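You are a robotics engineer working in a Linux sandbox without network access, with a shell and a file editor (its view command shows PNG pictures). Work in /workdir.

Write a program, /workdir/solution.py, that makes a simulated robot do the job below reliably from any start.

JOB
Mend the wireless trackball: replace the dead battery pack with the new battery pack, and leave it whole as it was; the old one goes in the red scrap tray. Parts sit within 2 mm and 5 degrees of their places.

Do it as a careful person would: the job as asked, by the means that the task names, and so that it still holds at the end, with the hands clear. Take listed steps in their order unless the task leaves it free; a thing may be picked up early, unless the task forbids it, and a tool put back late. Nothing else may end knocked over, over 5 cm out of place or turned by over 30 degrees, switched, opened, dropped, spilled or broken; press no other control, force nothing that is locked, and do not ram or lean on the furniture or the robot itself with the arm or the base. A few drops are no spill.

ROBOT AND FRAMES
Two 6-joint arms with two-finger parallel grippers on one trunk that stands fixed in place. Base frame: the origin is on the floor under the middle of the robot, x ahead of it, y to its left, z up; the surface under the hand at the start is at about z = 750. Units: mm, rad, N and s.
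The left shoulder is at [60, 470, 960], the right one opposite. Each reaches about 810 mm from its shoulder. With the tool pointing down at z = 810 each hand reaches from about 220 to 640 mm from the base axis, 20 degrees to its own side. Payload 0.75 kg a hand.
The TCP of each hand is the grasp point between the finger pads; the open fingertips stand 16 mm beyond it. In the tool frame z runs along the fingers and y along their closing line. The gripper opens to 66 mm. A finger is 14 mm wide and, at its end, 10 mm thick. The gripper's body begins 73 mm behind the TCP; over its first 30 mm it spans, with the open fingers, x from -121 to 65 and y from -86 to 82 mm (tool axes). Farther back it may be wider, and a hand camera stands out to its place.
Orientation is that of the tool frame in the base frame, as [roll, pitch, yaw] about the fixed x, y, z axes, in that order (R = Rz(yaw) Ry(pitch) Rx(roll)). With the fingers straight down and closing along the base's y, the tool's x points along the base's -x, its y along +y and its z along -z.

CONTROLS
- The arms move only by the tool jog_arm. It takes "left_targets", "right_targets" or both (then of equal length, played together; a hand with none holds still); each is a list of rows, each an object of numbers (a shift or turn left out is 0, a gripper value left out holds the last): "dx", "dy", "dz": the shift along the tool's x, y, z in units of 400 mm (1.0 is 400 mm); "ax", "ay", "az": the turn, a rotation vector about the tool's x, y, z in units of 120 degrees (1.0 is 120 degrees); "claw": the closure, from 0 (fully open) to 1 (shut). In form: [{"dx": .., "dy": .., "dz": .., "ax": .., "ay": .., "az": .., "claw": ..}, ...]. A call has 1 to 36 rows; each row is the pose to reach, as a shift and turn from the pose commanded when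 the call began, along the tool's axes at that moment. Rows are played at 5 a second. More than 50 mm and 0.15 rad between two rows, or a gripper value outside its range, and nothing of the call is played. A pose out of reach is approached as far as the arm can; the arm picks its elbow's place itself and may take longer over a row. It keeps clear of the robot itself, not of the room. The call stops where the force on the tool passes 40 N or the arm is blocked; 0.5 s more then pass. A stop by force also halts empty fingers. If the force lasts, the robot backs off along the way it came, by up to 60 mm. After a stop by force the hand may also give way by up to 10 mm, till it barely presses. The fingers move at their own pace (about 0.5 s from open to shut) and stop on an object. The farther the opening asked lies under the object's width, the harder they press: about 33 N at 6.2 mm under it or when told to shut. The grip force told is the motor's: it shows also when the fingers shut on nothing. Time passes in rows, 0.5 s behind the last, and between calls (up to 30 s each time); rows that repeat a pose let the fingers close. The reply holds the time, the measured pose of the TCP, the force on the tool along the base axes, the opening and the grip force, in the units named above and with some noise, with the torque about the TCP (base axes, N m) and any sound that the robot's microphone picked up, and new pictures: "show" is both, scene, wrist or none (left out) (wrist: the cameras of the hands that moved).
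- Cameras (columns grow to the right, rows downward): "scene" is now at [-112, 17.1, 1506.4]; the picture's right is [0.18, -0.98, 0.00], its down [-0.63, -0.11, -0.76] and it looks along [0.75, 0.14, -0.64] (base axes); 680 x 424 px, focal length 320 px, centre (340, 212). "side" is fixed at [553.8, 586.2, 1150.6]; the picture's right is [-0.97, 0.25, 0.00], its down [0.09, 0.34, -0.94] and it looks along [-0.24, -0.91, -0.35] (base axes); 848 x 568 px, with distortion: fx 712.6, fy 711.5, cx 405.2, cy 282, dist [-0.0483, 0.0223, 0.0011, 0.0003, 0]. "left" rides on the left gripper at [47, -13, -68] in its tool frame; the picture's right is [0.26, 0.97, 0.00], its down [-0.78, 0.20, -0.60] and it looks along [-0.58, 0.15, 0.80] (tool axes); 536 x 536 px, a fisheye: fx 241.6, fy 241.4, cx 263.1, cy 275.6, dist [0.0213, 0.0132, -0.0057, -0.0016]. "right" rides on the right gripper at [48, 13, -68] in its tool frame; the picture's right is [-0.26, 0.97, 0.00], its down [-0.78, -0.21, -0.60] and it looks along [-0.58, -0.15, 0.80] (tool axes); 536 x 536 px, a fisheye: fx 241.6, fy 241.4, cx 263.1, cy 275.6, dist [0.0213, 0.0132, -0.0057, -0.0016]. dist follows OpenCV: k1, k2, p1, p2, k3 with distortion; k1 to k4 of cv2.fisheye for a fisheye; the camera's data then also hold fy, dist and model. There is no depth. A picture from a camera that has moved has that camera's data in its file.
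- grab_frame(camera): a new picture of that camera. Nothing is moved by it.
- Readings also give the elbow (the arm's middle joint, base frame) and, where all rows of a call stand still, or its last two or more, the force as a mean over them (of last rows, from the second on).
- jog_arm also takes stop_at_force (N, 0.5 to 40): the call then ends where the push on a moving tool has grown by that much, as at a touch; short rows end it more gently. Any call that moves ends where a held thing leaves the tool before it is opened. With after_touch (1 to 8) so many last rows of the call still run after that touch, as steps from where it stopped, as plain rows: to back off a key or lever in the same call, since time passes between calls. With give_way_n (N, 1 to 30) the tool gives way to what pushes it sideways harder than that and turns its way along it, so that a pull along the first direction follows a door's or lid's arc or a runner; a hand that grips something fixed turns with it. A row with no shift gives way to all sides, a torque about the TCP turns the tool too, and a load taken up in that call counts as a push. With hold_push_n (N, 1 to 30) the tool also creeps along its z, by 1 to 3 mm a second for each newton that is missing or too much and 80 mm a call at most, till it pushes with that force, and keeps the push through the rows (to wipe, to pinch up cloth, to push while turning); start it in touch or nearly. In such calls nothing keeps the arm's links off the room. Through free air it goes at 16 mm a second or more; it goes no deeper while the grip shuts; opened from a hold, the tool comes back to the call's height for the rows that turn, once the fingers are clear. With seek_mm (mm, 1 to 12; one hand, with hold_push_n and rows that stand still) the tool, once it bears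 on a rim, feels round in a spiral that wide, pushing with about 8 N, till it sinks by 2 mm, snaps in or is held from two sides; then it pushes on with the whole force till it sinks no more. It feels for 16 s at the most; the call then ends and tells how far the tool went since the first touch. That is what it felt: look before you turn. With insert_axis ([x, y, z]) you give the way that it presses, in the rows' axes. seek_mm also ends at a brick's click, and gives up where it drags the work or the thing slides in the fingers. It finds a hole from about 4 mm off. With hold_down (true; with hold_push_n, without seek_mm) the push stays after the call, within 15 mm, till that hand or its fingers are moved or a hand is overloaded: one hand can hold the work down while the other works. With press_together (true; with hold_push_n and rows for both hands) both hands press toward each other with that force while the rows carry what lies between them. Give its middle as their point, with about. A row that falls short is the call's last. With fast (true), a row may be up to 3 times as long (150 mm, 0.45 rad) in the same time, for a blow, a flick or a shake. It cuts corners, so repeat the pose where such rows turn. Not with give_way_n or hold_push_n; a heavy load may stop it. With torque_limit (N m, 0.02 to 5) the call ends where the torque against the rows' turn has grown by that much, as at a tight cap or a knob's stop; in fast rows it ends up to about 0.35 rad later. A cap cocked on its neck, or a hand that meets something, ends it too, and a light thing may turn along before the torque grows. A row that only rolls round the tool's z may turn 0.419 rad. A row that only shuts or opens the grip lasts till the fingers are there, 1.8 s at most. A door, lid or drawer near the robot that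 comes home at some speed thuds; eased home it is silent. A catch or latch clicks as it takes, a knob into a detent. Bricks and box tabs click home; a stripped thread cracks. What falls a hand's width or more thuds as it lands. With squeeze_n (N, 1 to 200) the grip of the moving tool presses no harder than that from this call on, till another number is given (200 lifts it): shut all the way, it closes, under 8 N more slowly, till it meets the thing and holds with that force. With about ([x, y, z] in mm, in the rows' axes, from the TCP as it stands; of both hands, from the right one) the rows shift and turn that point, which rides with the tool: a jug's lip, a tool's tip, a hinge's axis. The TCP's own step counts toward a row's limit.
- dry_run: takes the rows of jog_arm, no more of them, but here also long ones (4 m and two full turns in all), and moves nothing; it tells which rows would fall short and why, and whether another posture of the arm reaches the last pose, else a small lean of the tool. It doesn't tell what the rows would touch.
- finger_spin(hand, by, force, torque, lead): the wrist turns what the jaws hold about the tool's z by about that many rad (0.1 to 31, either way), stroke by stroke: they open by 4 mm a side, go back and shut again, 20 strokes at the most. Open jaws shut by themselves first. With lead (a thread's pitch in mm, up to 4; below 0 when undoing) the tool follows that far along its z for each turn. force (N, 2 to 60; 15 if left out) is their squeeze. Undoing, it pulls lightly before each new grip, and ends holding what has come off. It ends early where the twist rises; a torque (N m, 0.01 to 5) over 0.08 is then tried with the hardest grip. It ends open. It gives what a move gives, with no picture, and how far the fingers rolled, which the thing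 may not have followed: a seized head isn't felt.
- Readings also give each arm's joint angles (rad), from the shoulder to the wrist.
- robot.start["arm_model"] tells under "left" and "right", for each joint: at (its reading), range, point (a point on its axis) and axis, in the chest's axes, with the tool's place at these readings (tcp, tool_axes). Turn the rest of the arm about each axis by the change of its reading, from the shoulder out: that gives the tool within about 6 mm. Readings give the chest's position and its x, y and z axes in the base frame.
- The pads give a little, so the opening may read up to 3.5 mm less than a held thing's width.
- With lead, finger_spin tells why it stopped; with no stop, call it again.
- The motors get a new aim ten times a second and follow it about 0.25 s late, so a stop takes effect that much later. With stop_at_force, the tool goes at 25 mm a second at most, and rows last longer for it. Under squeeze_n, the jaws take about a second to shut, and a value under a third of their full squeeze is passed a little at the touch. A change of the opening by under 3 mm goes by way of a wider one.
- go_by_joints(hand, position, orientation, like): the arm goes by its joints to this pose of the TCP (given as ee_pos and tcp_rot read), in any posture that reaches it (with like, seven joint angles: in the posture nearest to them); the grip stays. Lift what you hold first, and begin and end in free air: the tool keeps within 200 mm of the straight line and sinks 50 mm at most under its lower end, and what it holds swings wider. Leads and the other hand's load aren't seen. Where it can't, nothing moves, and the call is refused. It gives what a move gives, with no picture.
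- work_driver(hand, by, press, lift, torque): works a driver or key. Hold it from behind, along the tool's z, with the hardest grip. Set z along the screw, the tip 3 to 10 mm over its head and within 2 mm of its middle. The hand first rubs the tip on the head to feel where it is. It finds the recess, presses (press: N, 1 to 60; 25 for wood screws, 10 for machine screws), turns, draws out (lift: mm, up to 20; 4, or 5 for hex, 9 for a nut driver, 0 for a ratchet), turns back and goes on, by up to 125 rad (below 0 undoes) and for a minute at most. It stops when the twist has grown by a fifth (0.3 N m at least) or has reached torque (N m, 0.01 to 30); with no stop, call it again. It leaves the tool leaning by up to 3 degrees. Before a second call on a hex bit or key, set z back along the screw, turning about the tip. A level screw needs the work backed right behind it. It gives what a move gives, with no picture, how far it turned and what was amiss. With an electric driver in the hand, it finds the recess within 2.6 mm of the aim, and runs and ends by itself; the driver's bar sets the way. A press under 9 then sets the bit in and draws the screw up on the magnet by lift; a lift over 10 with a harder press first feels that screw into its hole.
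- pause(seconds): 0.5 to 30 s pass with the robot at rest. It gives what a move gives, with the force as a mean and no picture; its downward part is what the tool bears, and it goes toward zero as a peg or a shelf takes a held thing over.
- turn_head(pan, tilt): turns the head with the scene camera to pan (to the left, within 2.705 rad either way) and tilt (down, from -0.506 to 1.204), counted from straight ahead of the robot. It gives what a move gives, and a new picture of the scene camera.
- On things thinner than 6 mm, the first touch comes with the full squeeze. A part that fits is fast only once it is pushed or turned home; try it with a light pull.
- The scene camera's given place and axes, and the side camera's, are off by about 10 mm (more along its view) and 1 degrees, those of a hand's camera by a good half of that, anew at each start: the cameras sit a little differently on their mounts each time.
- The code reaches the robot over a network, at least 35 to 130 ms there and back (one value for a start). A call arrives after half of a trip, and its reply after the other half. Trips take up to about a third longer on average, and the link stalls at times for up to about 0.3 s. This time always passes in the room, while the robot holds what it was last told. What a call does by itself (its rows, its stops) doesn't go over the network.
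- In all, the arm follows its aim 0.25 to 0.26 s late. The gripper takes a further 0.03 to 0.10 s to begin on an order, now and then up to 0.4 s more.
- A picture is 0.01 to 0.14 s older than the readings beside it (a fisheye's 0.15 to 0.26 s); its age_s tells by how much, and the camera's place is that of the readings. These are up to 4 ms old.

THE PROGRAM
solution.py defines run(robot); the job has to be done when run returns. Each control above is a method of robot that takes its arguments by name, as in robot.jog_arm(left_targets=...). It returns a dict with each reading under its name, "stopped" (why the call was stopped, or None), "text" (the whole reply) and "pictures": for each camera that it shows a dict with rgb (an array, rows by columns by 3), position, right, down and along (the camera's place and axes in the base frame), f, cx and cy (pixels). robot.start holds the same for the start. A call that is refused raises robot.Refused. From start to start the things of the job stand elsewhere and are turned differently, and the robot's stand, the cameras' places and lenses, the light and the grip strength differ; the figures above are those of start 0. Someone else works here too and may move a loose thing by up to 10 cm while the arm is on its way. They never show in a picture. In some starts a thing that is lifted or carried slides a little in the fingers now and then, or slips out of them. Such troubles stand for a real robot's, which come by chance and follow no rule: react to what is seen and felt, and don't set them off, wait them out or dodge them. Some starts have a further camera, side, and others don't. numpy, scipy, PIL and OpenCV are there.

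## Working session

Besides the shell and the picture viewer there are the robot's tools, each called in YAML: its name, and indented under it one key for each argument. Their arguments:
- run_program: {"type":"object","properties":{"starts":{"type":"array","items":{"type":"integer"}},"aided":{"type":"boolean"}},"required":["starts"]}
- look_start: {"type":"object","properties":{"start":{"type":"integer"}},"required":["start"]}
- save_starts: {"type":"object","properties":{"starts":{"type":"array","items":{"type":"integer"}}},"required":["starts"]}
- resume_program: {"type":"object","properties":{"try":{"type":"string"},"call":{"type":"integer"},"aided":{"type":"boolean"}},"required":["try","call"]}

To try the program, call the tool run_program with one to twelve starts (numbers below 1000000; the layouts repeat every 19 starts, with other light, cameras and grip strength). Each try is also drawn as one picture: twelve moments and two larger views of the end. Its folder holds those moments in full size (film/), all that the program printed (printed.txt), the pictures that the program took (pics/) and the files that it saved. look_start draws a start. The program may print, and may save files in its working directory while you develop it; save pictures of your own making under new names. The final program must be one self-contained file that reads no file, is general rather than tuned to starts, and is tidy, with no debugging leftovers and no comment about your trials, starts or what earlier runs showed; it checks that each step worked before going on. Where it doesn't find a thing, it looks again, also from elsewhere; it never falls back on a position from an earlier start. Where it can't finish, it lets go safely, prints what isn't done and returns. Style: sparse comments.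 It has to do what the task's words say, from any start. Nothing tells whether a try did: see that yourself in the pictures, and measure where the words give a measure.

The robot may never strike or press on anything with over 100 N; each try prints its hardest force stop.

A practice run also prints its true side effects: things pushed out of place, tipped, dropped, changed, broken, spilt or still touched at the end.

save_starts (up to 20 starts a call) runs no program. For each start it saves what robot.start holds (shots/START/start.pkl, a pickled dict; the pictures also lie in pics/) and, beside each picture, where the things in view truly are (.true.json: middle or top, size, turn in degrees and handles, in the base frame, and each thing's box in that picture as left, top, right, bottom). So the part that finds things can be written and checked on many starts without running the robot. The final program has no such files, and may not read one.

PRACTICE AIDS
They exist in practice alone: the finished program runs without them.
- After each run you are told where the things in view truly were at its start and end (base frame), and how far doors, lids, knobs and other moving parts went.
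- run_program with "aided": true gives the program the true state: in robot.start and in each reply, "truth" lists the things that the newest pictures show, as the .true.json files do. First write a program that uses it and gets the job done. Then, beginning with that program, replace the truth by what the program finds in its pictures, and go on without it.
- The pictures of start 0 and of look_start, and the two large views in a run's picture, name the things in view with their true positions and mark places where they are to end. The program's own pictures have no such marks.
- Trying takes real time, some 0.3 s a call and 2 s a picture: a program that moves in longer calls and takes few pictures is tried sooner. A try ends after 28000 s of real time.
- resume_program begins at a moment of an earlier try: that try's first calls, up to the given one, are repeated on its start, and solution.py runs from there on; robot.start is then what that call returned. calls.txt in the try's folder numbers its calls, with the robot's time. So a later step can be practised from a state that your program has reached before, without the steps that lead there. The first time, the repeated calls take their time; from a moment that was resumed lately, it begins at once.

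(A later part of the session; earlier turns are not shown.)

```bash
cd /workdir; sed -n 420,700p src/f_job.py
```

```text
            self.station = self.body.pose

    def pull(self, part):
        """Pulls the part straight up while the other hand's fingertips hold the body down beside the ball."""
        worker, holder, body = self.worker, self.worker.other, self.body
        self.locate(body, holder)
        self.locate(body, worker)
        if not (is_near(body.pose, self.station, 30, .2) and is_near(body.pose, self.views[holder], 60, .3)):
            self.station = None
            raise Trouble("the trackball has been moved")
        self.grip_in_seat(worker, part, part.grasp(90, -10))
        body.pose, gripped = self.views[holder], worker.pose
        try:
            for shift, step in (((0, 60, 55), 35), ((0, 12, 22), 12)):
                holder.move(body.pose @ frame(shift) @ HOLD, step, opening=36)
                self.follow(holder, body)
            holder.move(body.pose @ raised(HOLD, 7), 6)
            holder.move(body.pose @ HOLD, 3, push=self.press)
            worker.move(raised(gripped, PULL), 3, push=0)
        finally:
            body.pose = self.views[worker]
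            if norm((holder.pose - body.pose)[:3, 3]) < 200:
                holder.move(raised(holder.pose @ frame((0, 0, -35)), 40), 15)
            self.retire(holder)
        if self.lifts_body(worker):
            self.press += 4
            raise Trouble(f"the {part.name} did not come off")
        self.dress(*self.fitted[:-1])
        self.all_fast()
        self.carry(worker, worker.pose, OVER_BALL, 10)
        self.feel(worker, self.follow(worker, body), body)

    def pick_up(self, part):
        """Finds a loose part and lifts it: held for its seat if that can be done, else so as to get it upright."""
        seer = self.locate(part)
        if part.fallen and (self.is_seated(part) or self.fast > len(self.fitted)):
            part.fallen = part.perched = False
            return self.dress(*self.fitted, part)
        choice = None
        if part is not self.dead and part.pose[2, 2] > .99 and not part.perched:
            choice = self.choose(part, self.fitting_grasps(part), [self.body.pose @ part.seat],
                                 lambda grasp: self.obstruction(part, grasp) * part.fallen)
        if choice is None:
            wish = 0 if part is self.dead else 6
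            choice = self.choose(part, part.grasps_as_it_lies(part.pose), (),
                                 lambda grasp: self.obstruction(part, grasp) - wish * part.landing(grasp)[0][2, 2])
            if choice is None:
                raise Trouble(f"no hand reaches the {part.name}")
            if part is not self.dead:
                self.survey(choice[0])
                seer = None
        arm, grasp = choice
        self.take_hold(part, seer, arm, grasp)
        self.carry(arm, arm.pose, OVER_BALL, 10)
        self.feel(arm)

    def set_aside(self, arm):
        """Puts the held part down on the desk, as far upright as the hand can turn it."""
        part = arm.held
        if self.surveyor is not arm:
            self.survey(self.locate(self.body, arm))
            self.feel(arm)
        rest, release = part.landing(arm.grasp)
        place = self.free_place(arm, rest, release)
        self.carry(arm, place @ release @ arm.grasp, OVER_BALL)
        self.feel(arm)
        self.carry(arm, place @ release @ arm.grasp, 8, 10)
        self.feel(arm)
        self.carry(arm, place @ release @ arm.grasp, -.5, 3)
        self.let_go(arm)
        part.pose, part.perched, part.fallen, self.surveyor = place @ rest, False, True, None
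        self.follow(arm, part)
        part.fallen = part.perched or part.pose[2, 2] < .99

    def lay_in_tray(self, arm):
        def over_tray(turn):
            return planar(*self.tray.pose[:2, 3], now + turn) @ release @ arm.grasp

        release = self.dead.landing(arm.grasp)[1]
        now = heading(arm.pose @ arm.in_hand @ inv(release))
        turn = min(np.arange(-3, 3, .25), key=lambda turn: abs(turn) / 6 + arm.strain(arm.eased(over_tray(turn))))
        if arm.strain(arm.eased(over_tray(turn))) > 1:
            return self.set_aside(arm)
        self.carry(arm, over_tray(turn), OVER_BALL + 20)
        self.feel(arm)
        if not self.sight(arm, self.tray, arm.look()):
            self.locate(self.tray, arm)
        self.carry(arm, over_tray(turn), OVER_TRAY, 12)
        self.feel(arm, self.follow(arm, self.tray), self.tray)
        self.carry(arm, over_tray(turn), TRAY_FLOOR, 5)
        self.let_go(arm)
        self.dead.pose, self.dead.fallen = self.tray.pose, True

    def lower_into_seat(self, arm):
        """Lines the held part up over its seat and presses it in; after a miss it aims off the other way."""
        part, body, offset = arm.held, self.body, np.zeros(3)

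        def hand(height, back=0.0):
            return body.pose @ frame(offset + (0, -back, height)) @ part.seat @ arm.grasp

        def approach(height, back, step):
            arm.move(hand(height, back), step)
            self.feel(arm, self.follow(arm, body), body)

        body.pose = self.views.get(arm, body.pose)
        self.carry(arm, hand(0), OVER_BALL + 10)
        self.feel(arm)
        if not self.sight(arm, body, arm.look()):
            self.locate(body, arm)
        back = 5 * (part is self.cover)
        approach(40, back, 10)
        for slack in (1.7, 2, 2.5, 3.5):
            approach(18, back, 6)
            if not self.suits_seat(arm):
                break
            approach(7, back / 3, 4)
            for _ in range(2):
                if norm((arm.pose - hand(7, back / 8))[:2, 3]) > 1:
                    approach(7, back / 8, 1)
            arm.move(hand(0), 2, push=12)
            arm.relax()
            if self.fast <= len(self.fitted):
                self.feel(arm, self.follow(arm, body), body)
            if self.fast > len(self.fitted) or self.is_seated(part, slack):
                self.let_go(arm)
                part.fallen = part.perched = False
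                self.dress(*self.fitted, part)
                self.follow(arm, body)
                return
            offset[:2] -= .6 * np.clip(self.misfit(part)[:2], -2.5, 2.5)
        self.carry(arm, arm.pose, OVER_BALL, 10)
        self.set_aside(arm)

    def press_home(self, part):
        """Presses on the part's top with the shut fingertips."""
        choice = self.choose(self.body, [part.seat @ grasp for grasp in self.fitting_grasps(part)])
        if choice is None:
            raise Trouble(f"no hand reaches the {part.name}")
        arm, grasp = choice
        if arm.pose[2, 3] > DESK_Z + LOW + 20:
            self.locate(self.body, arm)
        self.check_seat(arm, part)
        press = raised(grasp, part.mesh.points[:, 2].max() - part.tip[2] - 1)
        self.close_in(arm, self.body, press, 4)
        for force in (18, 28):
            if self.fast < len(self.fitted):
                arm.move(self.body.pose @ press, 3, push=force)
        self.rise(arm, 75)
        if self.fast < len(self.fitted):
            self.try_pull(arm, part, inv(part.seat) @ grasp)

    def try_pull(self, arm, part, grasp):
        """Tries a part that gave no click: if it is fast the trackball comes along, else it is held for another go."""
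        self.grip_in_seat(arm, part, grasp)
        gripped = arm.pose
        arm.move(raised(gripped, PULL), 3, push=0)
        if self.lifts_body(arm):
            arm.move(gripped, 3, push=0)
            self.let_go(arm)
            self.follow(arm, self.body)
        else:
            self.dress(*self.fitted[:-1])
        self.all_fast()

    # ------------------------------------------------------------ steps: one action a call; True once nothing is left

    def begin(self):
        for arm in self.arms:
            arm.sync()
        for arm in self.arms:
            self.retire(arm)
        return bool(self.locate(self.tray))

    def remove(self, part):
        if self.station is None:
            self.set_up()
        else:
            self.pull(part)

    def take_off_cover(self):
        arm = self.holder_of(self.cover)
        if self.cover in self.fitted:
            self.remove(self.cover)
        elif arm:
            self.set_aside(arm)
        elif self.cover.fallen:
            self.pick_up(self.cover)
        else:
            return True

    def scrap_dead_pack(self):
        arm = self.holder_of(self.dead)
        if self.dead in self.fitted:
            self.remove(self.dead)
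        elif arm:
            self.lay_in_tray(arm)
        elif self.in_tray(self.locate(self.tray).look()):
            return True
        else:
            self.pick_up(self.dead)

    def install(self, part):
        arm = self.holder_of(part)
        if part in self.fitted:
            if self.fast >= len(self.fitted):
                self.all_fast()
                return True
            self.press_home(self.fitted[-1])
        elif arm is None:
            self.pick_up(part)
        elif self.suits_seat(arm):
            self.lower_into_seat(arm)
        else:
            self.set_aside(arm)

    def put_back(self):
        """Slides the trackball to where it was found, or as near as there is room."""
        self.locate(self.body, self.witness)
        if is_near(self.body.pose, self.origin, 25, .15):
            return True
        self.survey(self.witness)
        change = untwist(inv(self.origin) @ self.body.pose)
        gain = norm(change[:3]) + 200 * norm(change[3:]) - 25
        places = [frame(shift) @ self.origin for shift in sorted(disc(min(gain, 100), 10), key=norm)]
        plan = next(filter(None, map(self.plan_slide, places)), None)
        if plan is None:
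            return True
        self.slide(self.witness, *plan)

    def recover(self):
        """Takes stock of the hands: a part that is well held stays so; all else is let go of where it is borne."""
        for arm in self.arms:
            thing = arm.held
            if thing is self.body or thing in self.fitted:
                if thing in self.fitted and thing.pose[2, 3] < (arm.pose @ arm.in_hand)[2, 3] - 3:
                    arm.move(thing.pose @ arm.grasp, 4, push=0)
                self.let_go(arm)
            elif thing and arm.slipped:
                thing.pose, thing.fallen, thing.perched = arm.pose @ arm.in_hand, True, True
                if arm.opening > 8:
                    self.lower_and_let_go(arm)
                arm.held = None
            if arm.held is None and arm.pose[2, 3] < DESK_Z + 70:
                self.let_go(arm)

    def leave(self):
        """Puts down what is still held and takes the hands away."""
        for arm in self.arms:
            for action in (self.set_aside, self.lower_and_let_go, self.retire):
                if arm.held or action == self.retire:
                    self.attempt(lambda: action(arm), "leaving")

    def attempt(self, action, name):
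        try:
            return action()
        except (Trouble, ValueError, self.robot.Refused) as trouble:
            print(f"While {name}: {trouble}")
            if action != self.recover:
                self.attempt(self.recover, "recovering")

    def complete(self, step, name):
        """Keeps at a step till it is done, but not for ever."""
        self.losses = 0
        return any(self.attempt(step, name) for _ in range(18) if self.losses < 3)


def run(robot):
    job = Job(robot)
    steps = [(job.begin, "finding the scrap tray"), (job.take_off_cover, "taking off the cover"),
             (job.scrap_dead_pack, "scrapping the dead pack"), (lambda: job.install(job.new), "fitting the new pack"),
             (lambda: job.install(job.cover), "closing the cover"), (job.put_back, "putting the trackball back"),
             (lambda: job.install(job.cover), "checking the cover")]
    while steps and job.complete(*steps[0]):
        steps.pop(0)
    job.leave()
    print("Not done: " + ", ".join(name for _, name in steps) if steps else "Done.")
```

```bash
cd /workdir; cat src/d_arm.py; cat src/z_debug.py; cat x_drop.py; cat x2.py
```

```text
# ---------------------------------------------------------------- arms

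JOINTS = [0, 1, 3, 4, 5, 6]
SHOULDER = np.array([0, 1, 0, 0, 0, 0])
WIDEST = 66.0
TIP = frame((2.6, 0, 16))
GRIPPER = np.array([(x, y, -90) for x in (-20, 20) for y in (-80, -40, 40, 80)]
                   + [(60, 0, -88), (-90, 0, -125), (-125, 0, -125), (0, 0, -170), (0, 0, -210)])
PLATFORM = 185, 860
LEVEL = [2, 3, 4]
Sighting = namedtuple("Sighting", "share pose perched bias unsure")


class Arm:
    """One arm with its camera. Poses are the joint readings plus offsets learnt from things standing on the desk."""

    def __init__(self, robot, side):
        self.robot, self.side, self.other = robot, side, None
        start, model = robot.start, robot.start["arm_model"][side]
        chest = frame(start["chest position"], np.array(start["chest axes"]).T)
        self.zero, self.limits = np.array(model["at"])[JOINTS], np.array(model["range"])[JOINTS]
        self.pivots = apply(chest, model["point"])[JOINTS]
        self.axes = unit(np.array(model["axis"])[JOINTS] @ chest[:3, :3].T)
        self.tool = chest @ frame(model["tcp"], Rotation.from_matrix(np.array(model["tool_axes"]).T).as_matrix())
        self.wrist = apply(inv(self.tool), self.pivots[4]) * UP
        self.outward = np.sign(self.pivots[0, 1])
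        self.home = hand_pose((260, 400 * self.outward, 1000), 180)
        self.bias, self.unsure = np.zeros(6), doubt(.01, .015, .02, .05, .05, .03)
        self.lag = np.array([[-1.7, -46, -12, -1.3, -4.5, -2], [1.7, -6, 2, 1.3, 2.5, 2]]) / 1000
        self.q = np.array(start[side + "_joint angles"])[JOINTS]
        self.read(start)
        self.aim, self.clicks, self.barred = self.q.copy(), 0, []
        self.held = self.in_hand = self.span = None
        self.mount = self.find_mount(Picture(start["pictures"][side]))

    def find_mount(self, pic):
        """The tool's pose in the camera's frame, from where the fingers show."""
        nominal, mesh = inv(pic.place) @ self.forward(self.q)[0], finger_mesh(WIDEST, BLACK)
        points, normals, colours = outline(pic, mesh, nominal, gap=5)
        outward = 4 * normals * np.where(colours[0] == BLACK, 1, -1)[:, None]
        shifts = np.mgrid[-18:19:2, -18:19:2, -18:19:2].reshape(3, -1).T
        pixels = pic.project(apply(nominal, points + shifts[:, None]))
        outside, inside = (np.log(pic.sample(pixels + s * outward).max(-1) + 10) for s in (1, -1))
        score = np.clip(outside - inside, -.7, .7).mean(1) - 2e-4 * (shifts ** 2).sum(1)
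        start = nominal @ frame(shifts[score.argmax()])
        return fit(pic, mesh, nominal, doubt(8, 8, 8, .006, .006, .006), start=start)[0]

    def forward(self, q):
        """The tool's pose and Jacobian."""
        R, shift, axes, pivots = np.eye(3), np.zeros(3), [], []
        for axis, pivot, angle in zip(self.axes, self.pivots, q - self.zero):
            axes.append(R @ axis)
            pivots.append(R @ pivot + shift)
            R = R @ rot(axis * angle)
            shift = pivots[-1] - R @ pivot
        T = frame(shift, R) @ self.tool
        return T, np.vstack([np.cross(axes, T[:3, 3] - pivots).T, np.transpose(axes)])

    def solve(self, goal, q):
        """The joint readings near q that put the tool at the goal, or None."""
        q = q.copy()
        for _ in range(25):
            T, jacobian = self.forward(q + self.bias)
            step = np.linalg.solve(jacobian, np.r_[goal[:3, 3] - T[:3, 3], rotvec(goal @ inv(T))])
            q += step * min(1, .3 / max(abs(step).max(), 1e-9))
            if abs(step).max() < 1e-4:
                free = (q > self.limits[:, 0] + .06).all() and (q < self.limits[:, 1] - .06).all()
                return q if free and q[2] > .25 and q[4] > .2 else None
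        return None

    def posture(self, T):
        """Roughly: the wrist's distance from the shoulder, the forearm's roll, the wrist's bend and roll."""
        out, y, z = apply(T, self.wrist) - self.pivots[1], T[:3, 1], T[:3, 2]
        side = unit(np.array([-out[1], out[0], 0]))
        pitch = rot(side * np.arccos(min(norm(out) / 606, 1)))
        forearm, under = pitch @ unit(out), pitch @ rot(side * np.pi / 2) @ unit(out)
        bend = np.arccos(forearm @ z)
        hinge = side * (under @ z) - under * (side @ z)
        return norm(out), np.arctan2(side @ z, under @ z), bend, -np.arctan2(hinge @ T[:3, 0], hinge @ y)

    def strain(self, T):
        """0 for an easy pose, over 1 for one too far out, or too near to a joint's limit or the robot's platform."""
        far, twisted, bend, roll = self.posture(T)
        gap = (apply(T, [*GRIPPER, (0, -55, -15), (0, 55, -15)])[:, ::2] - PLATFORM).max(1).min()
        return max((far - 480) / 105, (abs(twisted) - 1.7) / .5, (.65 - bend) / .3, (bend - 1.85) / .2,
                   (abs(roll) - 2.3) / .5, .9 - gap / 40, 2 * any(is_near(T, other, 40, .3) for other in self.barred))

    def lookout(self, spot, height):
        """A pose within reach from which the camera sees the spot past the fingers and what they hold."""
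        out = spot[:2] - self.pivots[1, :2]
        best = norm(out) + height * (.15 if self.held else -.25)
        far = np.clip(best, 300, np.sqrt(560 ** 2 - (DESK_Z + height - self.wrist[2] - self.pivots[1, 2]) ** 2))
        lean = np.clip(np.degrees(np.arctan2(best - far, height)), 0, 35 if self.held else 0)
        place = self.pivots[1, :2] + unit(out) * far
        return hand_pose((*place, DESK_Z + height), np.degrees(np.arctan2(-out[1], -out[0])), lean)

    def eased(self, T):
        """The pose, leaning toward the shoulder as far as the reach calls for."""
        for _ in range(20):
            out = apply(T, self.wrist) - self.pivots[1]
            if norm(out) > 570:
                T = frame(T[:3, 3], rot(unit(np.cross(out, UP)) * .03) @ T[:3, :3])
        return T

    @property
    def pose(self):
        return self.forward(self.q + self.bias)[0]

    @property
    def grasp(self):
        return inv(self.in_hand)

    @property
    def slipped(self):
        return abs(self.opening - self.span) > 5

    def read(self, reply):
        """Takes in the readings; the joint angles are refined by the finer position reading."""
        q = np.array(reply[self.side + "_joint angles"])[JOINTS]
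        T, jacobian = self.forward(q)
        turned = Rotation.from_euler("xyz", reply[self.side + "_tcp_rot"]).as_matrix() @ T[:3, :3].T
        error = np.r_[reply[self.side + "_ee_pos"] - T[:3, 3], rotvec(turned)]
        weighted = jacobian.T * np.repeat([6e-5, 1], 3)
        q += np.linalg.solve(weighted @ jacobian + np.eye(6), weighted @ error)
        self.unsure = self.unsure + doubt(1, 1, 1, 2, 2, 2) * (4e-5 * min(norm(q - self.q), 1) + 2e-7)
        self.q, self.opening = q, reply[self.side + "_opening"]

    def listen(self, reply):
        heard = str(reply.get("heard"))
        self.clicks += heard.count("snap") - heard.count("pop")

    def take(self, reply):
        self.listen(reply)
        self.read(reply)
        self.other.read(reply)

    def lags(self, q):
        """How far each joint's aim is from its reading, going down and going up; the shoulder's grows with its load."""
        return self.lag - np.outer([7.5e-5, 3.5e-5], SHOULDER) * (abs(self.forward(q)[1][2, 1]) - 500)

    def sync(self):
        """Makes the commanded pose known, by naming it outright."""
        self.aim = self.q + self.lags(self.q).mean(0)
        T = self.forward(self.aim)[0]
        self.take(self.robot.go_by_joints(
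            hand=self.side, position=T[:3, 3].tolist(), like=np.insert(self.aim, 2, 0).tolist(),
            orientation=Rotation.from_matrix(T[:3, :3]).as_euler("xyz").tolist()))

    def play(self, aims, opening=None, **options):
        """Sends joint aims as rows, with more rows between them where a step would be too long."""
        steps = [self.aim]
        for aim in aims:
            last = steps[-1]
            change = untwist(inv(self.forward(last)[0]) @ self.forward(aim)[0])
            count = int(max(norm(change[:3]) / 42, norm(change[3:]) / .135)) + 1
            steps += [last + (aim - last) * (i + 1) / count for i in range(count)]
        for first in range(1, len(steps), 36):
            back, rows = inv(self.forward(self.aim)[0]), []
            for aim in steps[first:first + 36]:
                change = untwist(back @ self.forward(aim)[0]) / np.repeat([400, np.radians(120)], 3)
                rows.append(dict(zip(("dx", "dy", "dz", "ax", "ay", "az"), change.tolist())))
                if opening is not None:
                    rows[-1]["claw"] = float(1 - min(opening / WIDEST, 1))
            reply = self.robot.jog_arm(**{self.side + "_targets": rows}, **options)
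            self.aim = aim
            self.take(reply)
            if reply["stopped"]:
                self.sync()
                self.other.sync()
                raise Trouble(f"the {self.side} arm was stopped: {reply['stopped']}")
            if "out of reach" in reply["text"]:
                self.barred.append(self.forward(steps[-1] + self.bias)[0])
                self.sync()
                raise Trouble(f"the {self.side} arm fell short")

    def route(self, goal, step=25):
        """Joint readings along a straight line to the goal, rolling whichever way the wrist allows, or None."""
        ends = self.pose, goal
        leans = [rotvec(between(-UP, T[:3, 2])) for T in ends]
        yaws = [np.arctan2(*(rot(-lean) @ T[:3, 0])[1::-1]) for lean, T in zip(leans, ends)]
        short = wrap(yaws[1] - yaws[0])
        for turn in (short, short - np.copysign(2 * np.pi, short)):
            shift, tip = goal[:3, 3] - ends[0][:3, 3], leans[1] - leans[0]
            count = int(max(norm(shift) / step, np.hypot(turn, norm(tip)) / .125)) + 1
            path = [self.q]
            for share in np.arange(1, count + 1) / count:
                R = rot(leans[0] + share * tip) @ hand_pose(0, np.degrees(yaws[0] + share * turn))[:3, :3]
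                q = self.solve(frame(ends[0][:3, 3] + share * shift, R), path[-1])
                if q is None or abs(q - path[-1]).max() > .45:
                    break
                path.append(q)
            else:
                return path
        return None

    def move(self, goal, step=25, push=None, opening=None):
        """Goes straight to the goal, aiming ahead of each joint by its friction, which free moves measure anew.

        With push (N) the move is one in touch, and the shoulder adds that much downward force at its end.
        """
        path = self.route(goal, step)
        if path is None:
            raise Trouble(f"the {self.side} hand cannot reach {goal[:3, 3].round()}")
        aims, run = [], np.zeros(6)
        trail = np.clip(self.aim - self.q, *self.lags(self.q))
        for before, after in zip(path, path[1:]):
            change, lags = after - before, self.lags(after)
            run = np.where(change * run > 0, run + change, change)
            trail = np.where(abs(run) > 6e-4, np.where(run > 0, lags[1], lags[0]), trail)
            aims.append(after + trail)
        if push:
            extra = push * abs(self.forward(after)[1][2, 1]) / 2.8e5 + lags[1, 1] - trail[1]
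            aims += [aims[-1] + SHOULDER * extra * share for share in (.25, .5, .75, 1)]
        self.play(aims + aims[-1:] * 2, opening)
        if push is None:
            for way, moved in enumerate((run < -.006, run > .006)):
                self.lag[way] += .7 * moved * np.clip(self.aim - self.q - lags[way], -.008, .008)

    def relax(self, rows=2, opening=None, **options):
        """Puts the joints' aims where the arm neither presses nor creeps."""
        self.play([self.q + self.lags(self.q).mean(0)] * rows, opening, **options)

    def grip(self, opening, squeeze=25):
        self.relax(5, opening, squeeze_n=squeeze)

    def look(self):
        reply = self.robot.grab_frame(camera=self.side)
        self.listen(reply)
        pic = Picture(reply["pictures"][self.side])
        pic.place = self.pose @ inv(self.mount)
        pic.scene = [(finger_mesh(self.opening, HIDDEN), self.mount)]
        if self.held:
            pic.scene.append((self.held.blank, self.mount @ self.in_hand))
        return pic

    def gauge(self, pic, mesh, pose, slack, perched=False):
        """Fits a thing near the pose. If it rests on the desk, its height and level tell of the joint offsets."""
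        T, jacobian = self.forward(self.q + self.bias)
        lever = np.cross(jacobian[3:].T, pose[:3, 3] - T[:3, 3]).T
        effect = -np.vstack([jacobian[:3] + lever, jacobian[3:]])[LEVEL]
        spread = doubt(slack, slack, *((slack, slack / 30, slack / 30) if perched else (.3, .008, .008)), slack / 40)
        spread[2:5, 2:5] += effect @ self.unsure @ effect.T
        axes = np.kron(np.eye(2), pose[:3, :3])
        prior = inv(pic.place) @ pose
        seen, posterior, share = fit(pic, mesh, prior, axes.T @ spread @ axes, pic.scene)
        gain = self.unsure @ effect.T @ inv(spread[2:5, 2:5]) * (not perched)
        bias = self.bias + gain @ (axes @ untwist(inv(prior) @ seen))[LEVEL]
        unsure = self.unsure - gain @ (spread - axes @ posterior @ axes.T)[2:5, 2:5] @ gain.T
        found = self.forward(self.q + bias)[0] @ inv(self.mount) @ seen
        if not perched:
            found = frame((*found[:2, 3], pose[2, 3]), rot(UP * heading(found @ inv(pose))) @ pose[:3, :3])
        return Sighting(share, found, perched, bias, unsure)



# ---------------------------------------------------------------- debug
import pickle as _pk, time as _tm, traceback as _tb
from PIL import Image as _Im
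np.set_printoptions(precision=2,suppress=True,linewidth=200)
_log=open('log.txt','w');_st=dict(t=0,n=0,fit=None,g=[])
def say(*a): print('%6.1f'%_st['t'],*a,file=_log,flush=True)
def deg(T): return np.degrees(rotvec(T))
def show(T): return '%s %s'%(T[:3,3].round(1),np.degrees(Rotation.from_matrix(T[:3,:3]).as_euler('xyz')).round(0))
def tw(x): return None if x is None else '%s %s'%(x[:3].round(1),np.degrees(x[3:]).round(1))
def _wrap(cls,name,after=None,before=None):
    f=getattr(cls,name)
    def g(*a,**k):
        if before: before(*a,**k)
        r=f(*a,**k)
        if after: after(r,*a,**k)
        return r
    setattr(cls,name,g)
def _take(r,s,reply):
    _st['t']=reply.get('clock',_st['t'])
    if s.side+'_mean force' in reply: _st['reply']=reply
    if reply.get('heard') or reply.get('stopped'): say('   !!',reply.get('heard') or '',reply.get('stopped') or '')
_wrap(Arm,'listen',_take)
def _move(r,s,goal,*a,**k):
    F=np.array(_st.get('reply',{}).get(s.side+'_mean force',[0,0,0]))
    say('move',s.side[0],s.pose[:3,3].round(1),'err',(s.pose[:3,3]-goal[:3,3]).round(1),deg(s.pose@inv(goal)).round(1),'Fz',F[2].round(),'op',s.opening,'push %s'%k['push'] if k.get('push') is not None else '')
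_wrap(Arm,'move',_move)
_wrap(Arm,'grip',lambda r,s,*a,**k:say('grip',s.side[0],a,s.opening,s.pose[:3,3].round(1)))
def draw(pic,mesh,T,others,S=320):
    P,n,c=outline(pic,mesh,T,others);u=pic.project(apply(T,P));U=pic.project(apply(T,mesh.points))
    m=(U.min(0)+U.max(0))/2;h=min((U.max(0)-U.min(0)).max()/2+25,300);k=S/2/h
    M=np.array([[k,0,-k*(m[0]-h)],[0,k,-k*(m[1]-h)]]);im=cv2.warpAffine(pic.rgb.astype(np.uint8),M,(S,S),flags=cv2.INTER_CUBIC)
    if len(u)>1:
        for a,e,g in zip(u,*match(pic,u,n,c,3)): cv2.circle(im,tuple(int(round(v*16)) for v in M@[*a,1]),12,(0,255,0) if g>.15 and abs(e)<1.2 else (255,0,255),-1,cv2.LINE_AA,4)
    return im
def _dump(pic,mesh,T,others,q):
    _st['n']+=1
    im=draw(pic,mesh,T,others);cv2.putText(im,'%d t%.0f q%.2f'%(_st['n'],_st['t'],q),(3,310),0,.5,(255,255,0),1)
    _Im.fromarray(im).save('fit%03d.jpg'%_st['n'],quality=88);return '#%d'%_st['n']
_fit=fit
def fit(pic,mesh,prior,spread,others=(),*a,**k):
    r=_fit(pic,mesh,prior,spread,others,*a,**k);_st['g'].append((pic,mesh,r[0],list(others),r[2]));return r
def _clear(*a,**k): _st['g']=[];_st['c']=_tm.process_time()
def _best():
    return (max(_st['g'],key=lambda e:e[4]) if _st['g'] else None)
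def _sight(r,s,arm,thing,*a,**k):
    b=_best()
    say('   sight',arm.side[0],thing.name,show(thing.pose)+' perched'*thing.perched if r else 'NONE','q',[round(float(e[4]),2) for e in _st['g'][:1]+sorted(_st['g'][1:],key=lambda e:-e[4])[:2]],_dump(*b) if b else '','%.1fs'%(_tm.process_time()-_st['c']),'b',(arm.bias*1000).round().astype(int))
_wrap(Job,'sight',_sight,_clear)
def _feel0(s,arm,*a,**k): _clear();_st['h']=arm.in_hand
def _feel(r,s,arm,*a,**k):
    b=_best();say('   feel',show(arm.grasp@TIP),'q %.2f'%b[4],_dump(*b));d=untwist(inv(_st['h'])@arm.in_hand)
    if norm(d[:3])>3.5 or norm(d[3:])>.1: say('   !! shifted',arm.held.name,tw(d))
_wrap(Job,'feel',_feel,_feel0)
def _seated(r,s,part,*a): say('   seated',r,tw(untwist(inv(s.body.pose@part.seat)@part.pose)),'q %.2f'%_st['g'][-1][4],_dump(*_st['g'][-1]))
_wrap(Job,'is_seated',_seated)
_wrap(Job,'plan_station',lambda r,s:say('station',r[0].side,r[1] and (r[1][0].side,show(r[1][2][0]),show(r[1][2][1]))))
_wrap(Job,'free_place',lambda r,s,*a,**k:say('free place',show(r),'%.1fs'%(_tm.process_time()-_st['c'])),_clear)
_wrap(Job,'in_tray',lambda r,s,*a,**k:say('in tray',r))
_wrap(Job,'suits_seat',lambda r,s,arm:r or say('   !! unsuited',show(arm.grasp@TIP)))
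for _n in 'begin set_up pull put_back recover leave locate pick_up set_aside lay_in_tray lower_into_seat survey slide press_home lower_and_let_go'.split():
    _wrap(Job,_n,before=lambda s,*a,_n=_n,**k:say('==',_n,*[getattr(x,'name',None) or getattr(x,'side','') for x in a]))
def _chart(r,s,pics,body):
    im=np.dstack([255*(s.to_tall==0),np.clip(s.to_things*4,0,255),255*(Chart.beside(body)<0)]).astype(np.uint8)
    _Im.fromarray(im[::-1,::-1]).save('chart%03d.png'%_st['t'])
_wrap(Chart,'__init__',_chart)
_wrap(Trouble,'__init__',before=lambda s,*a:say('** TROUBLE',*a))
_search=search
def search(pic,mesh,rest,centre,radius,*a,**k):
    t=_tm.process_time();r=_search(pic,mesh,rest,centre,radius,*a,**k);say('      search',np.array(centre[:2]).round(),radius,['%.2f (%.0f,%.0f) %.0f'%(s,*T[:2,3],np.degrees(heading(T))) for s,T in r[:2]],'%.1fs'%(_tm.process_time()-t));return r
_looks=[]
def _look(pic,s):
    _looks.append(dict(t=_st['t'],side=s.side,place=pic.place.copy(),mount=s.mount,opening=s.opening,q=s.q.copy(),bias=s.bias.copy(),held=s.held and s.held.name,in_hand=s.in_hand));_pk.dump(_looks,open('looks.pkl','wb'))
_wrap(Arm,'look',_look)
def _lifts(r,s,arm):
    b=_best();z=[round(float(((e[0].place@e[2]-s.body.pose)@arm.held.seat)[2,3]),1) for e in _st['g']]
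    say('   !! lifts',bool(r),z,[round(float(e[4]),2) for e in _st['g']],_dump(*b))
_wrap(Job,'lifts_body',_lifts,_clear)
_wrap(Job,'try_pull',before=lambda s,*a:say('== try_pull !!'))

import os,random
_rng=random.Random();_drops={}
def _plan(robot):
    _rng.seed(int(sum(abs(v) for v in robot.start['left_ee_pos'])*10)+SEED)
    for n in WHO: _drops[n]=_rng.choice(WHEN[n])
    say('!! plan',_drops)
WHEN={'cover':[0,1,1],'dead pack':[0,1,1],'new pack':[0,1,1,2],'cover2':[0,1,1,2,3]}
_play=Arm.play;_seen={}
def play(s,aims,opening=None,**k):
    n=s.held and s.held.name
    if n=='cover' and _job[0].new in _job[0].fitted: n='cover2'
    if n in _drops and len(aims)>3 and s.held not in _job[0].fitted and not k:
        if _drops[n]==0:
            del _drops[n];m=max(1,int(len(aims)*_rng.uniform(.6,1) if s.held.lowest(s.pose@s.in_hand)<20 else len(aims)*_rng.random()))
            _play(s,aims[:m],opening);say('!! DROP',n,show(s.pose@s.in_hand))
            _play(s,[s.aim]*4,66,squeeze_n=200);_play(s,[raised_aim(s)]*2);_play(s,[s.aim]*5,0,squeeze_n=25)
            s.sync();raise Trouble('test drop')
        _drops[n]-=1
    return _play(s,aims,opening,**k)
def raised_aim(s):
    q=s.solve(s.eased(raised(s.pose,25)),s.q);return s.aim if q is None else q+s.lags(q)[0]
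Arm.play=play
_job=[]
_wrap(Job,'__init__',lambda r,s,robot:(_job.append(s),_plan(robot)))
SEED=1;WHO=['cover','cover2']
def run(robot):
    job=Job(robot)
    steps=[job.begin,job.take_off_cover,job.scrap_dead_pack,lambda: job.install(job.new),lambda: job.install(job.cover),job.put_back][:UPTO]
    _att=job.attempt
    def att(*a):
        if _st['t']>LIMIT: raise SystemExit
        return _att(*a)
    job.attempt=att
    try:
        while steps and job.complete(steps[0],'step%d'%(UPTO-len(steps))): steps.pop(0)
    except SystemExit: print('time')
    job.attempt=_att;job.leave();print('left',len(steps))
UPTO=6;LIMIT=1100
def revive(robot,start,name=None):
    s0=_pk.load(open('/workdir/shots/%d/start.pkl'%start,'rb'));now=robot.pause(seconds=.5)
    class R: pass
    f=R();f.start=s0;arms=[Arm(f,h) for h in ('right','left')]
    st=_pk.load(open('/workdir/%s.pkl'%name,'rb')) if name else None
    for i,a in enumerate(arms):
        a.robot=robot
        if st: a.__dict__.update(st[0][i])
        a.read(now)
        if not st: a.aim=a.q.copy()
    return (*arms,*(st[1] if st else ()))
def keep(name,arms,*extra): _pk.dump(([{k:v for k,v in a.__dict__.items() if k!='robot'} for a in arms],extra),open('/workdir/%s.pkl'%name,'wb'))
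OPEN=Mesh(*body_grids(),*placed(pack_grids(SLATE),PACK_SEAT));BODY=Mesh(*body_grids());DEAD=Mesh(*pack_grids(SLATE));NEW=Mesh(*pack_grids(GREEN))
def holder(body,z=36.5):
    T=hand_pose((0,10,z),90,55);return body@T@frame((-7.6,0,-16))
def run(robot):
    A,B,body=revive(robot,2,'s1')
    B.trail=B.lags(B.q).mean(0);B.sync()
    b=planar(398,3,0)
    B.move(frame((0,75,60))@holder(b),opening=36)
    B.bias=np.array([0,2,0,33,26,8])/1000;pic=B.look();b=planar(380.5,-7,-.066)
    b=B.measure(pic,OPEN,b,6);b=B.measure(pic,OPEN,b,3)
    B.move(frame((0,15,25))@holder(b),step=10)
    b=B.measure(B.look(),OPEN,b,4)
    B.move(holder(b,44),step=5)
    b=B.measure(B.look(),OPEN,b,2)
    B.move(holder(b,22),step=4,free=False)
    say('B rel',show(inv(b)@B.pose@frame((7.6,0,16))))
    A.read(_st['reply']);z=A.pose.copy();say('A',show(z),A.opening,A.force)
    for dz in (4,8,12,20):
        try: A.move(raised(z,dz),step=2,free=False)
        except Trouble as e: say('after stop',A.pose[:3,3].round(1),A.opening,A.force)
        B.read(_st['reply']);say('  B',B.pose[:3,3].round(1),B.force.round(),((B.aim-B.q)*1000).round())
    pic=A.look()
    T,c,q=fit(pic,BODY,inv(pic.place)@body,doubt(3,3,4,.1,.1,.05),pic.fingers);say('body',show(pic.place@T),q)
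    T,c,q=fit(pic,DEAD,inv(pic.place)@A.pose@inv(z)@body@PACK_SEAT,doubt(3,3,3,.05,.05,.05),pic.fingers);say('pack',show(pic.place@T),q)
    B.trail=B.lags(B.q).mean(0);B.sync();B.move(frame((0,75,60))@holder(b));B.look()
    B.move(hand_pose((260,400,1000),180))
    keep('s2',(A,B),body,inv(z)@body@PACK_SEAT)
```

```bash
cd /workdir; cat src/a_base.py src/c_shapes.py; cat lg.sh ev.sh; cat t_cov.py
```

```text
"""Replace the trackball's battery pack: one hand works, the other holds the body down."""
from collections import namedtuple

import cv2
import numpy as np
from numpy.linalg import inv, norm
from scipy import ndimage
from scipy.interpolate import CubicSpline, LinearNDInterpolator
from scipy.spatial.transform import Rotation
from scipy.stats import siegelslopes

DESK_Z = 750.0
UP = np.array([0.0, 0.0, 1.0])


class Trouble(Exception):
    """A step did not work out."""


# ---------------------------------------------------------------- frames

def rot(w):
    return cv2.Rodrigues(np.array(w, float))[0]


def rotvec(T):
    return Rotation.from_matrix(T[:3, :3]).as_rotvec()


def frame(p=(0, 0, 0), R=np.eye(3)):
    T = np.eye(4)
    T[:3, :3], T[:3, 3] = R, p
    return T


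def twist(x):
    return frame(x[:3], rot(x[3:]))


def untwist(T):
    return np.r_[T[:3, 3], rotvec(T)]


def apply(T, points):
    return np.asarray(points, float) @ T[:3, :3].T + T[:3, 3]


def unit(v):
    return v / np.maximum(norm(v, axis=-1, keepdims=True), 1e-12)


def between(a, b):
    """The shortest turn that takes direction a to direction b."""
    return rot(unit(np.cross(a, b)) * np.arctan2(norm(np.cross(a, b)), a @ b))


def planar(x, y, yaw, z=DESK_Z):
    return frame((x, y, z), rot(UP * yaw))


def heading(T):
    return np.arctan2(T[1, 0] - T[0, 1], T[0, 0] + T[1, 1])


def is_near(A, B, distance, angle):
    return norm((A - B)[:3, 3]) < distance and norm(rotvec(A @ inv(B))) < angle


def raised(T, dz):
    return frame(UP * dz) @ T


def wrap(angle):
    return (angle + np.pi) % (2 * np.pi) - np.pi


def hand_pose(p, azimuth, lean=0):
    """Fingers down, the camera side toward the azimuth and the wrist leaning that way (degrees)."""
    R = rot(UP * np.radians(azimuth)) @ np.diag([1.0, -1, -1]) @ rot((0, -np.radians(lean), 0))
    return frame(p, R)


# ---------------------------------------------------------------- shapes (mm; y points toward the ball)

DECK = 10.2


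def footprint(angle, share=1.0):
    c, s = np.cos(angle), np.sin(angle)
    power = np.where(s > 0, 4.15, 3.016)
    k = share / (abs(c) ** power + abs(s) ** power) ** (1 / power)
    return k * c * 27.82 * np.polyval([-.062, .136, .134, -.111, 1], k * s), k * s * 61


def dome(first, last):
    angle, rise = np.linspace(first, last, 25)[None], np.linspace(0, np.pi / 2, 10)[:, None]
    s = np.sin(angle)
    p, q = 3.33 - np.where(s > 0, .382, .635) * s * s, 3.469 + np.where(s > 0, .193, .446) * s * s
    k = 1.0
    for _ in range(12):
        k = k / ((k * abs(np.cos(rise))) ** p + (k * np.sin(rise)) ** q) ** (2 / (p + q))
    x, y = footprint(angle, k * np.cos(rise))
    height = CubicSpline(np.linspace(-61, 61, 7), [11.8, 24.94, 28.45, 29.23, 24.42, 17.25, 11.7])(y)
    grid = np.stack([x, y, DECK + .01 + height * k * np.sin(rise)], -1)
    return grid, np.vstack([grid[:, 0], grid[-2::-1, -1]])


def oblong(a, b, z, radius=0.0):
    angle = np.radians(np.repeat([0, 90, 180, 270], 3) + np.tile([0, 45, 90], 4))
    corner = np.repeat([[1, 1], [-1, 1], [-1, -1], [1, -1]], 3, 0) * [a - radius, b - radius]
    ring = np.c_[corner + radius * np.c_[np.cos(angle), np.sin(angle)], np.full(12, z)]
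    return np.vstack([ring, ring[:1]])


def middle(ring):
    return ring * 0 + ring[:-1].mean(0)


def body_grids():
    x, y = footprint(np.linspace(0, 2 * np.pi, 49))
    out = unit(np.c_[np.gradient(y), -np.gradient(x)])
    out[[0, -1]] = 1, 0
    slab = [np.c_[np.c_[x, y] + out * grow, 0 * x + z] for grow, z in ((-.5, 0), (.1, 1.4), (.1, 9.15), (-.4, DECK))]
    shell, wall = (part + [0, .5, 0] * (1 - part[..., 1:2] / 61) for part in dome(0, np.pi))
    top = LinearNDInterpolator(shell[..., :2].reshape(-1, 2), shell[..., 2].ravel())
    around = np.linspace(0, 2 * np.pi, 29)

    def ball(e):
        outward = np.stack([np.cos(e) * np.cos(around), np.cos(e) * np.sin(around), np.sin(e)], -1)
        return [0, 27.44, 26.75] + 17.21 * outward

    low = 0 * around + .4
    for _ in range(8):
        low = (low + np.arcsin((top(ball(low)[:, :2]) - 26.6) / 17.21)) / 2
    bay = np.array([oblong(16.5, 21.5, 10, 2), oblong(16.5, 21.5, 13, 2), oblong(12.3, 17.3, 10.3, 1)]) - [0, 24, 0]
    return [(np.array([*slab, middle(slab[-1])]), BLACK), (bay, BLACK), (shell, GREY),
            (np.array([wall, wall * [0, 1, 0] + UP * DECK]), GREY),
            (ball(low + (np.pi / 2 - low) * np.linspace(0, 1, 8)[:, None]), BLUE)]


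def cover_grids():
    shell, wall = dome(np.pi, 2 * np.pi)
    notch, mouth = (np.clip(part, [-19, -48, 0], [19, 0, 23]) for part in (wall, shell[0]))
    back = notch - [0, 48, 0]
    grids = shell, np.array([wall, notch, back, back * [0, 1, 0] + UP * DECK]), np.array([mouth, shell[0]])
    return [(grid - COVER_SEAT[:3, 3], ORANGE) for grid in grids]


def pack_grids(colour, paper):
    rings = [oblong(12 - inset, 17 - inset, z, 1.6 - inset)
             for inset, z in ((1.58, -7), (.47, -6.53), (0, -5.42), (0, 5.42), (.47, 6.53), (1.58, 7))]
    label = oblong(10.7, 15.35, 7.05)
    arrow = np.array([[6.1, 5.8, 7.1], [0, 13.7, 7.1], [-6.1, 5.8, 7.1], [6.1, 5.8, 7.1]])
    return [(np.array([middle(rings[0]), *rings, middle(rings[-1])]), colour),
            (np.array([label, middle(label)]), paper), (np.array([arrow, middle(arrow)]), BLACK)]


def tray_grids():
    rings = [oblong(42.5, 50, 0, 8), oblong(42.5, 50, 19, 8), oblong(39.5, 47, 19, 5), oblong(39.5, 47, 4, 5)]
    return [(np.array([*rings, middle(rings[-1])]), RED)]


def finger_mesh(opening, colour):
    def ring(z, front, back, inner, outer):
        corners = np.array([[front, inner], [front - .04 * (outer - inner), outer], [back, outer], [back, inner]])
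        return np.c_[corners + [0, opening / 2], np.full(4, z)][[0, 1, 2, 3, 0]]

    rings = [ring(-95, 27, -27, 8, 42), ring(-44, 25, -25, 6, 36), ring(-25, 16.7, -16.9, 3.9, 19.2),
             ring(16, 7.56, -2.38, 0, 2.07)]
    grid = np.array([*rings, middle(rings[-1])])
    colours = np.array([[HIDDEN], [HIDDEN], [colour], [colour]])
    return Mesh(*[((grid * [1, s, 1])[:, ::s], colours) for s in (1, -1)])


def placed(grids, T):
    return [(apply(T, grid), colour) for grid, colour in grids]


COVER_SEAT = frame((0, -28, DECK + 12))
PACK_SEAT = frame((0, -24, 15.5))

#!/bin/bash
# lg.sh run [from] [to] : log between times
awk -v a=${2:-0} -v b=${3:-99999} '$1>=a && $1<=b' /workdir/runs/$1/log.txt | sed 's/  */ /g; s/\[ /[/g' | cut -c1-${W:-130}
#!/bin/bash
# events of all starts of a run
for d in /workdir/runs/$1*; do echo "--- $(basename $d) t=$(tail -1 $d/log.txt | awk '{print $1}'): $(grep '\*\*\|!!\|press_home\|set_aside\|== slide\|pick_up' $d/log.txt | sed "s/  */ /g; s/\[ /[/g; s/!! //; s/== //; s/\.[0-9] / /; s/; the commanded pose is now the measured one//" | cut -c1-${W:-100} | tr '\n' ';')"; done
from looks import *
import sys
cover=Thing("cover", cover_grids(), [56.4], (0, 9, -6), COVER_SEAT, [(-90, 0, 0), (162, 0, 0)])
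print('rest z',[round(r[2,3],1) for r in cover.rests], cover.mesh.points.min(0),cover.mesh.points.max(0))
def loadf(f):
    j=json.load(open(f+'.json'));j['rgb']=np.array(Image.open(f+'.png').convert('RGB'));return Picture(j)
def shading(pic,mesh,T):
    U=pic.project(apply(T,mesh.points));lo,hi=U.min(0),U.max(0)
    px=lo+(hi-lo)*(np.arange(700)[:,None]*[.7548777,.5698403]%1)
    P=[]
    for d in ((0,0),(.3,0),(0,.3)):
        r=pic.rays(px+d);c,far=cast([(mesh,T)],r);P.append(r*far[:,None])
    t=tint(pic.sample(px));ok=(c==ORANGE)&(t[:,1]>.6)
    n=unit(np.cross(P[1]-P[0],P[2]-P[0]))[ok];y=t[ok,0]
    loc=apply(inv(T),P[0][ok]);cav=(abs(loc[:,0])<19.2)&(loc[:,1]>-20.2)&(loc[:,2]<.9)&(loc[:,2]>-11.9)
    A=np.c_[np.ones(len(n)),n,cav];w=np.linalg.lstsq(A,y,rcond=None)[0]
    return 1-np.var(y-A@w)/np.var(y)
d='/workdir/runs/051_start1041/pics/'
for n,at in (('247_left',(480,100)),('260_left',(480,100)),('286_left',(420,60)),('299_left',(420,60)),('324_left',(450,120)),('337_left',(450,120)),('512_right',(440,-20)),('526_right',(440,-20))):
    pic=loadf(d+n);pic.scene=[]
    out=[]
    for k,rest in enumerate(cover.rests):
        s,pose=search(pic,cover.mesh,rest,np.array(at,float),90,1)[0]
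        row=[]
        for q in range(4):
            p=frame(pose[:3,3],rot(UP*q*np.pi/2)@pose[:3,:3]);ax=np.kron(np.eye(2),p[:3,:3])
            T,_,sh=fit(pic,cover.mesh,inv(pic.place)@p,ax.T@doubt(8,8,6,.03,.03,.2)@ax)
            row.append('%.2f/%.2f'%(sh,shading(pic,cover.mesh,T)))
        out.append('s%.2f '%s+' '.join(row))
    print(n,' | '.join(out))
```

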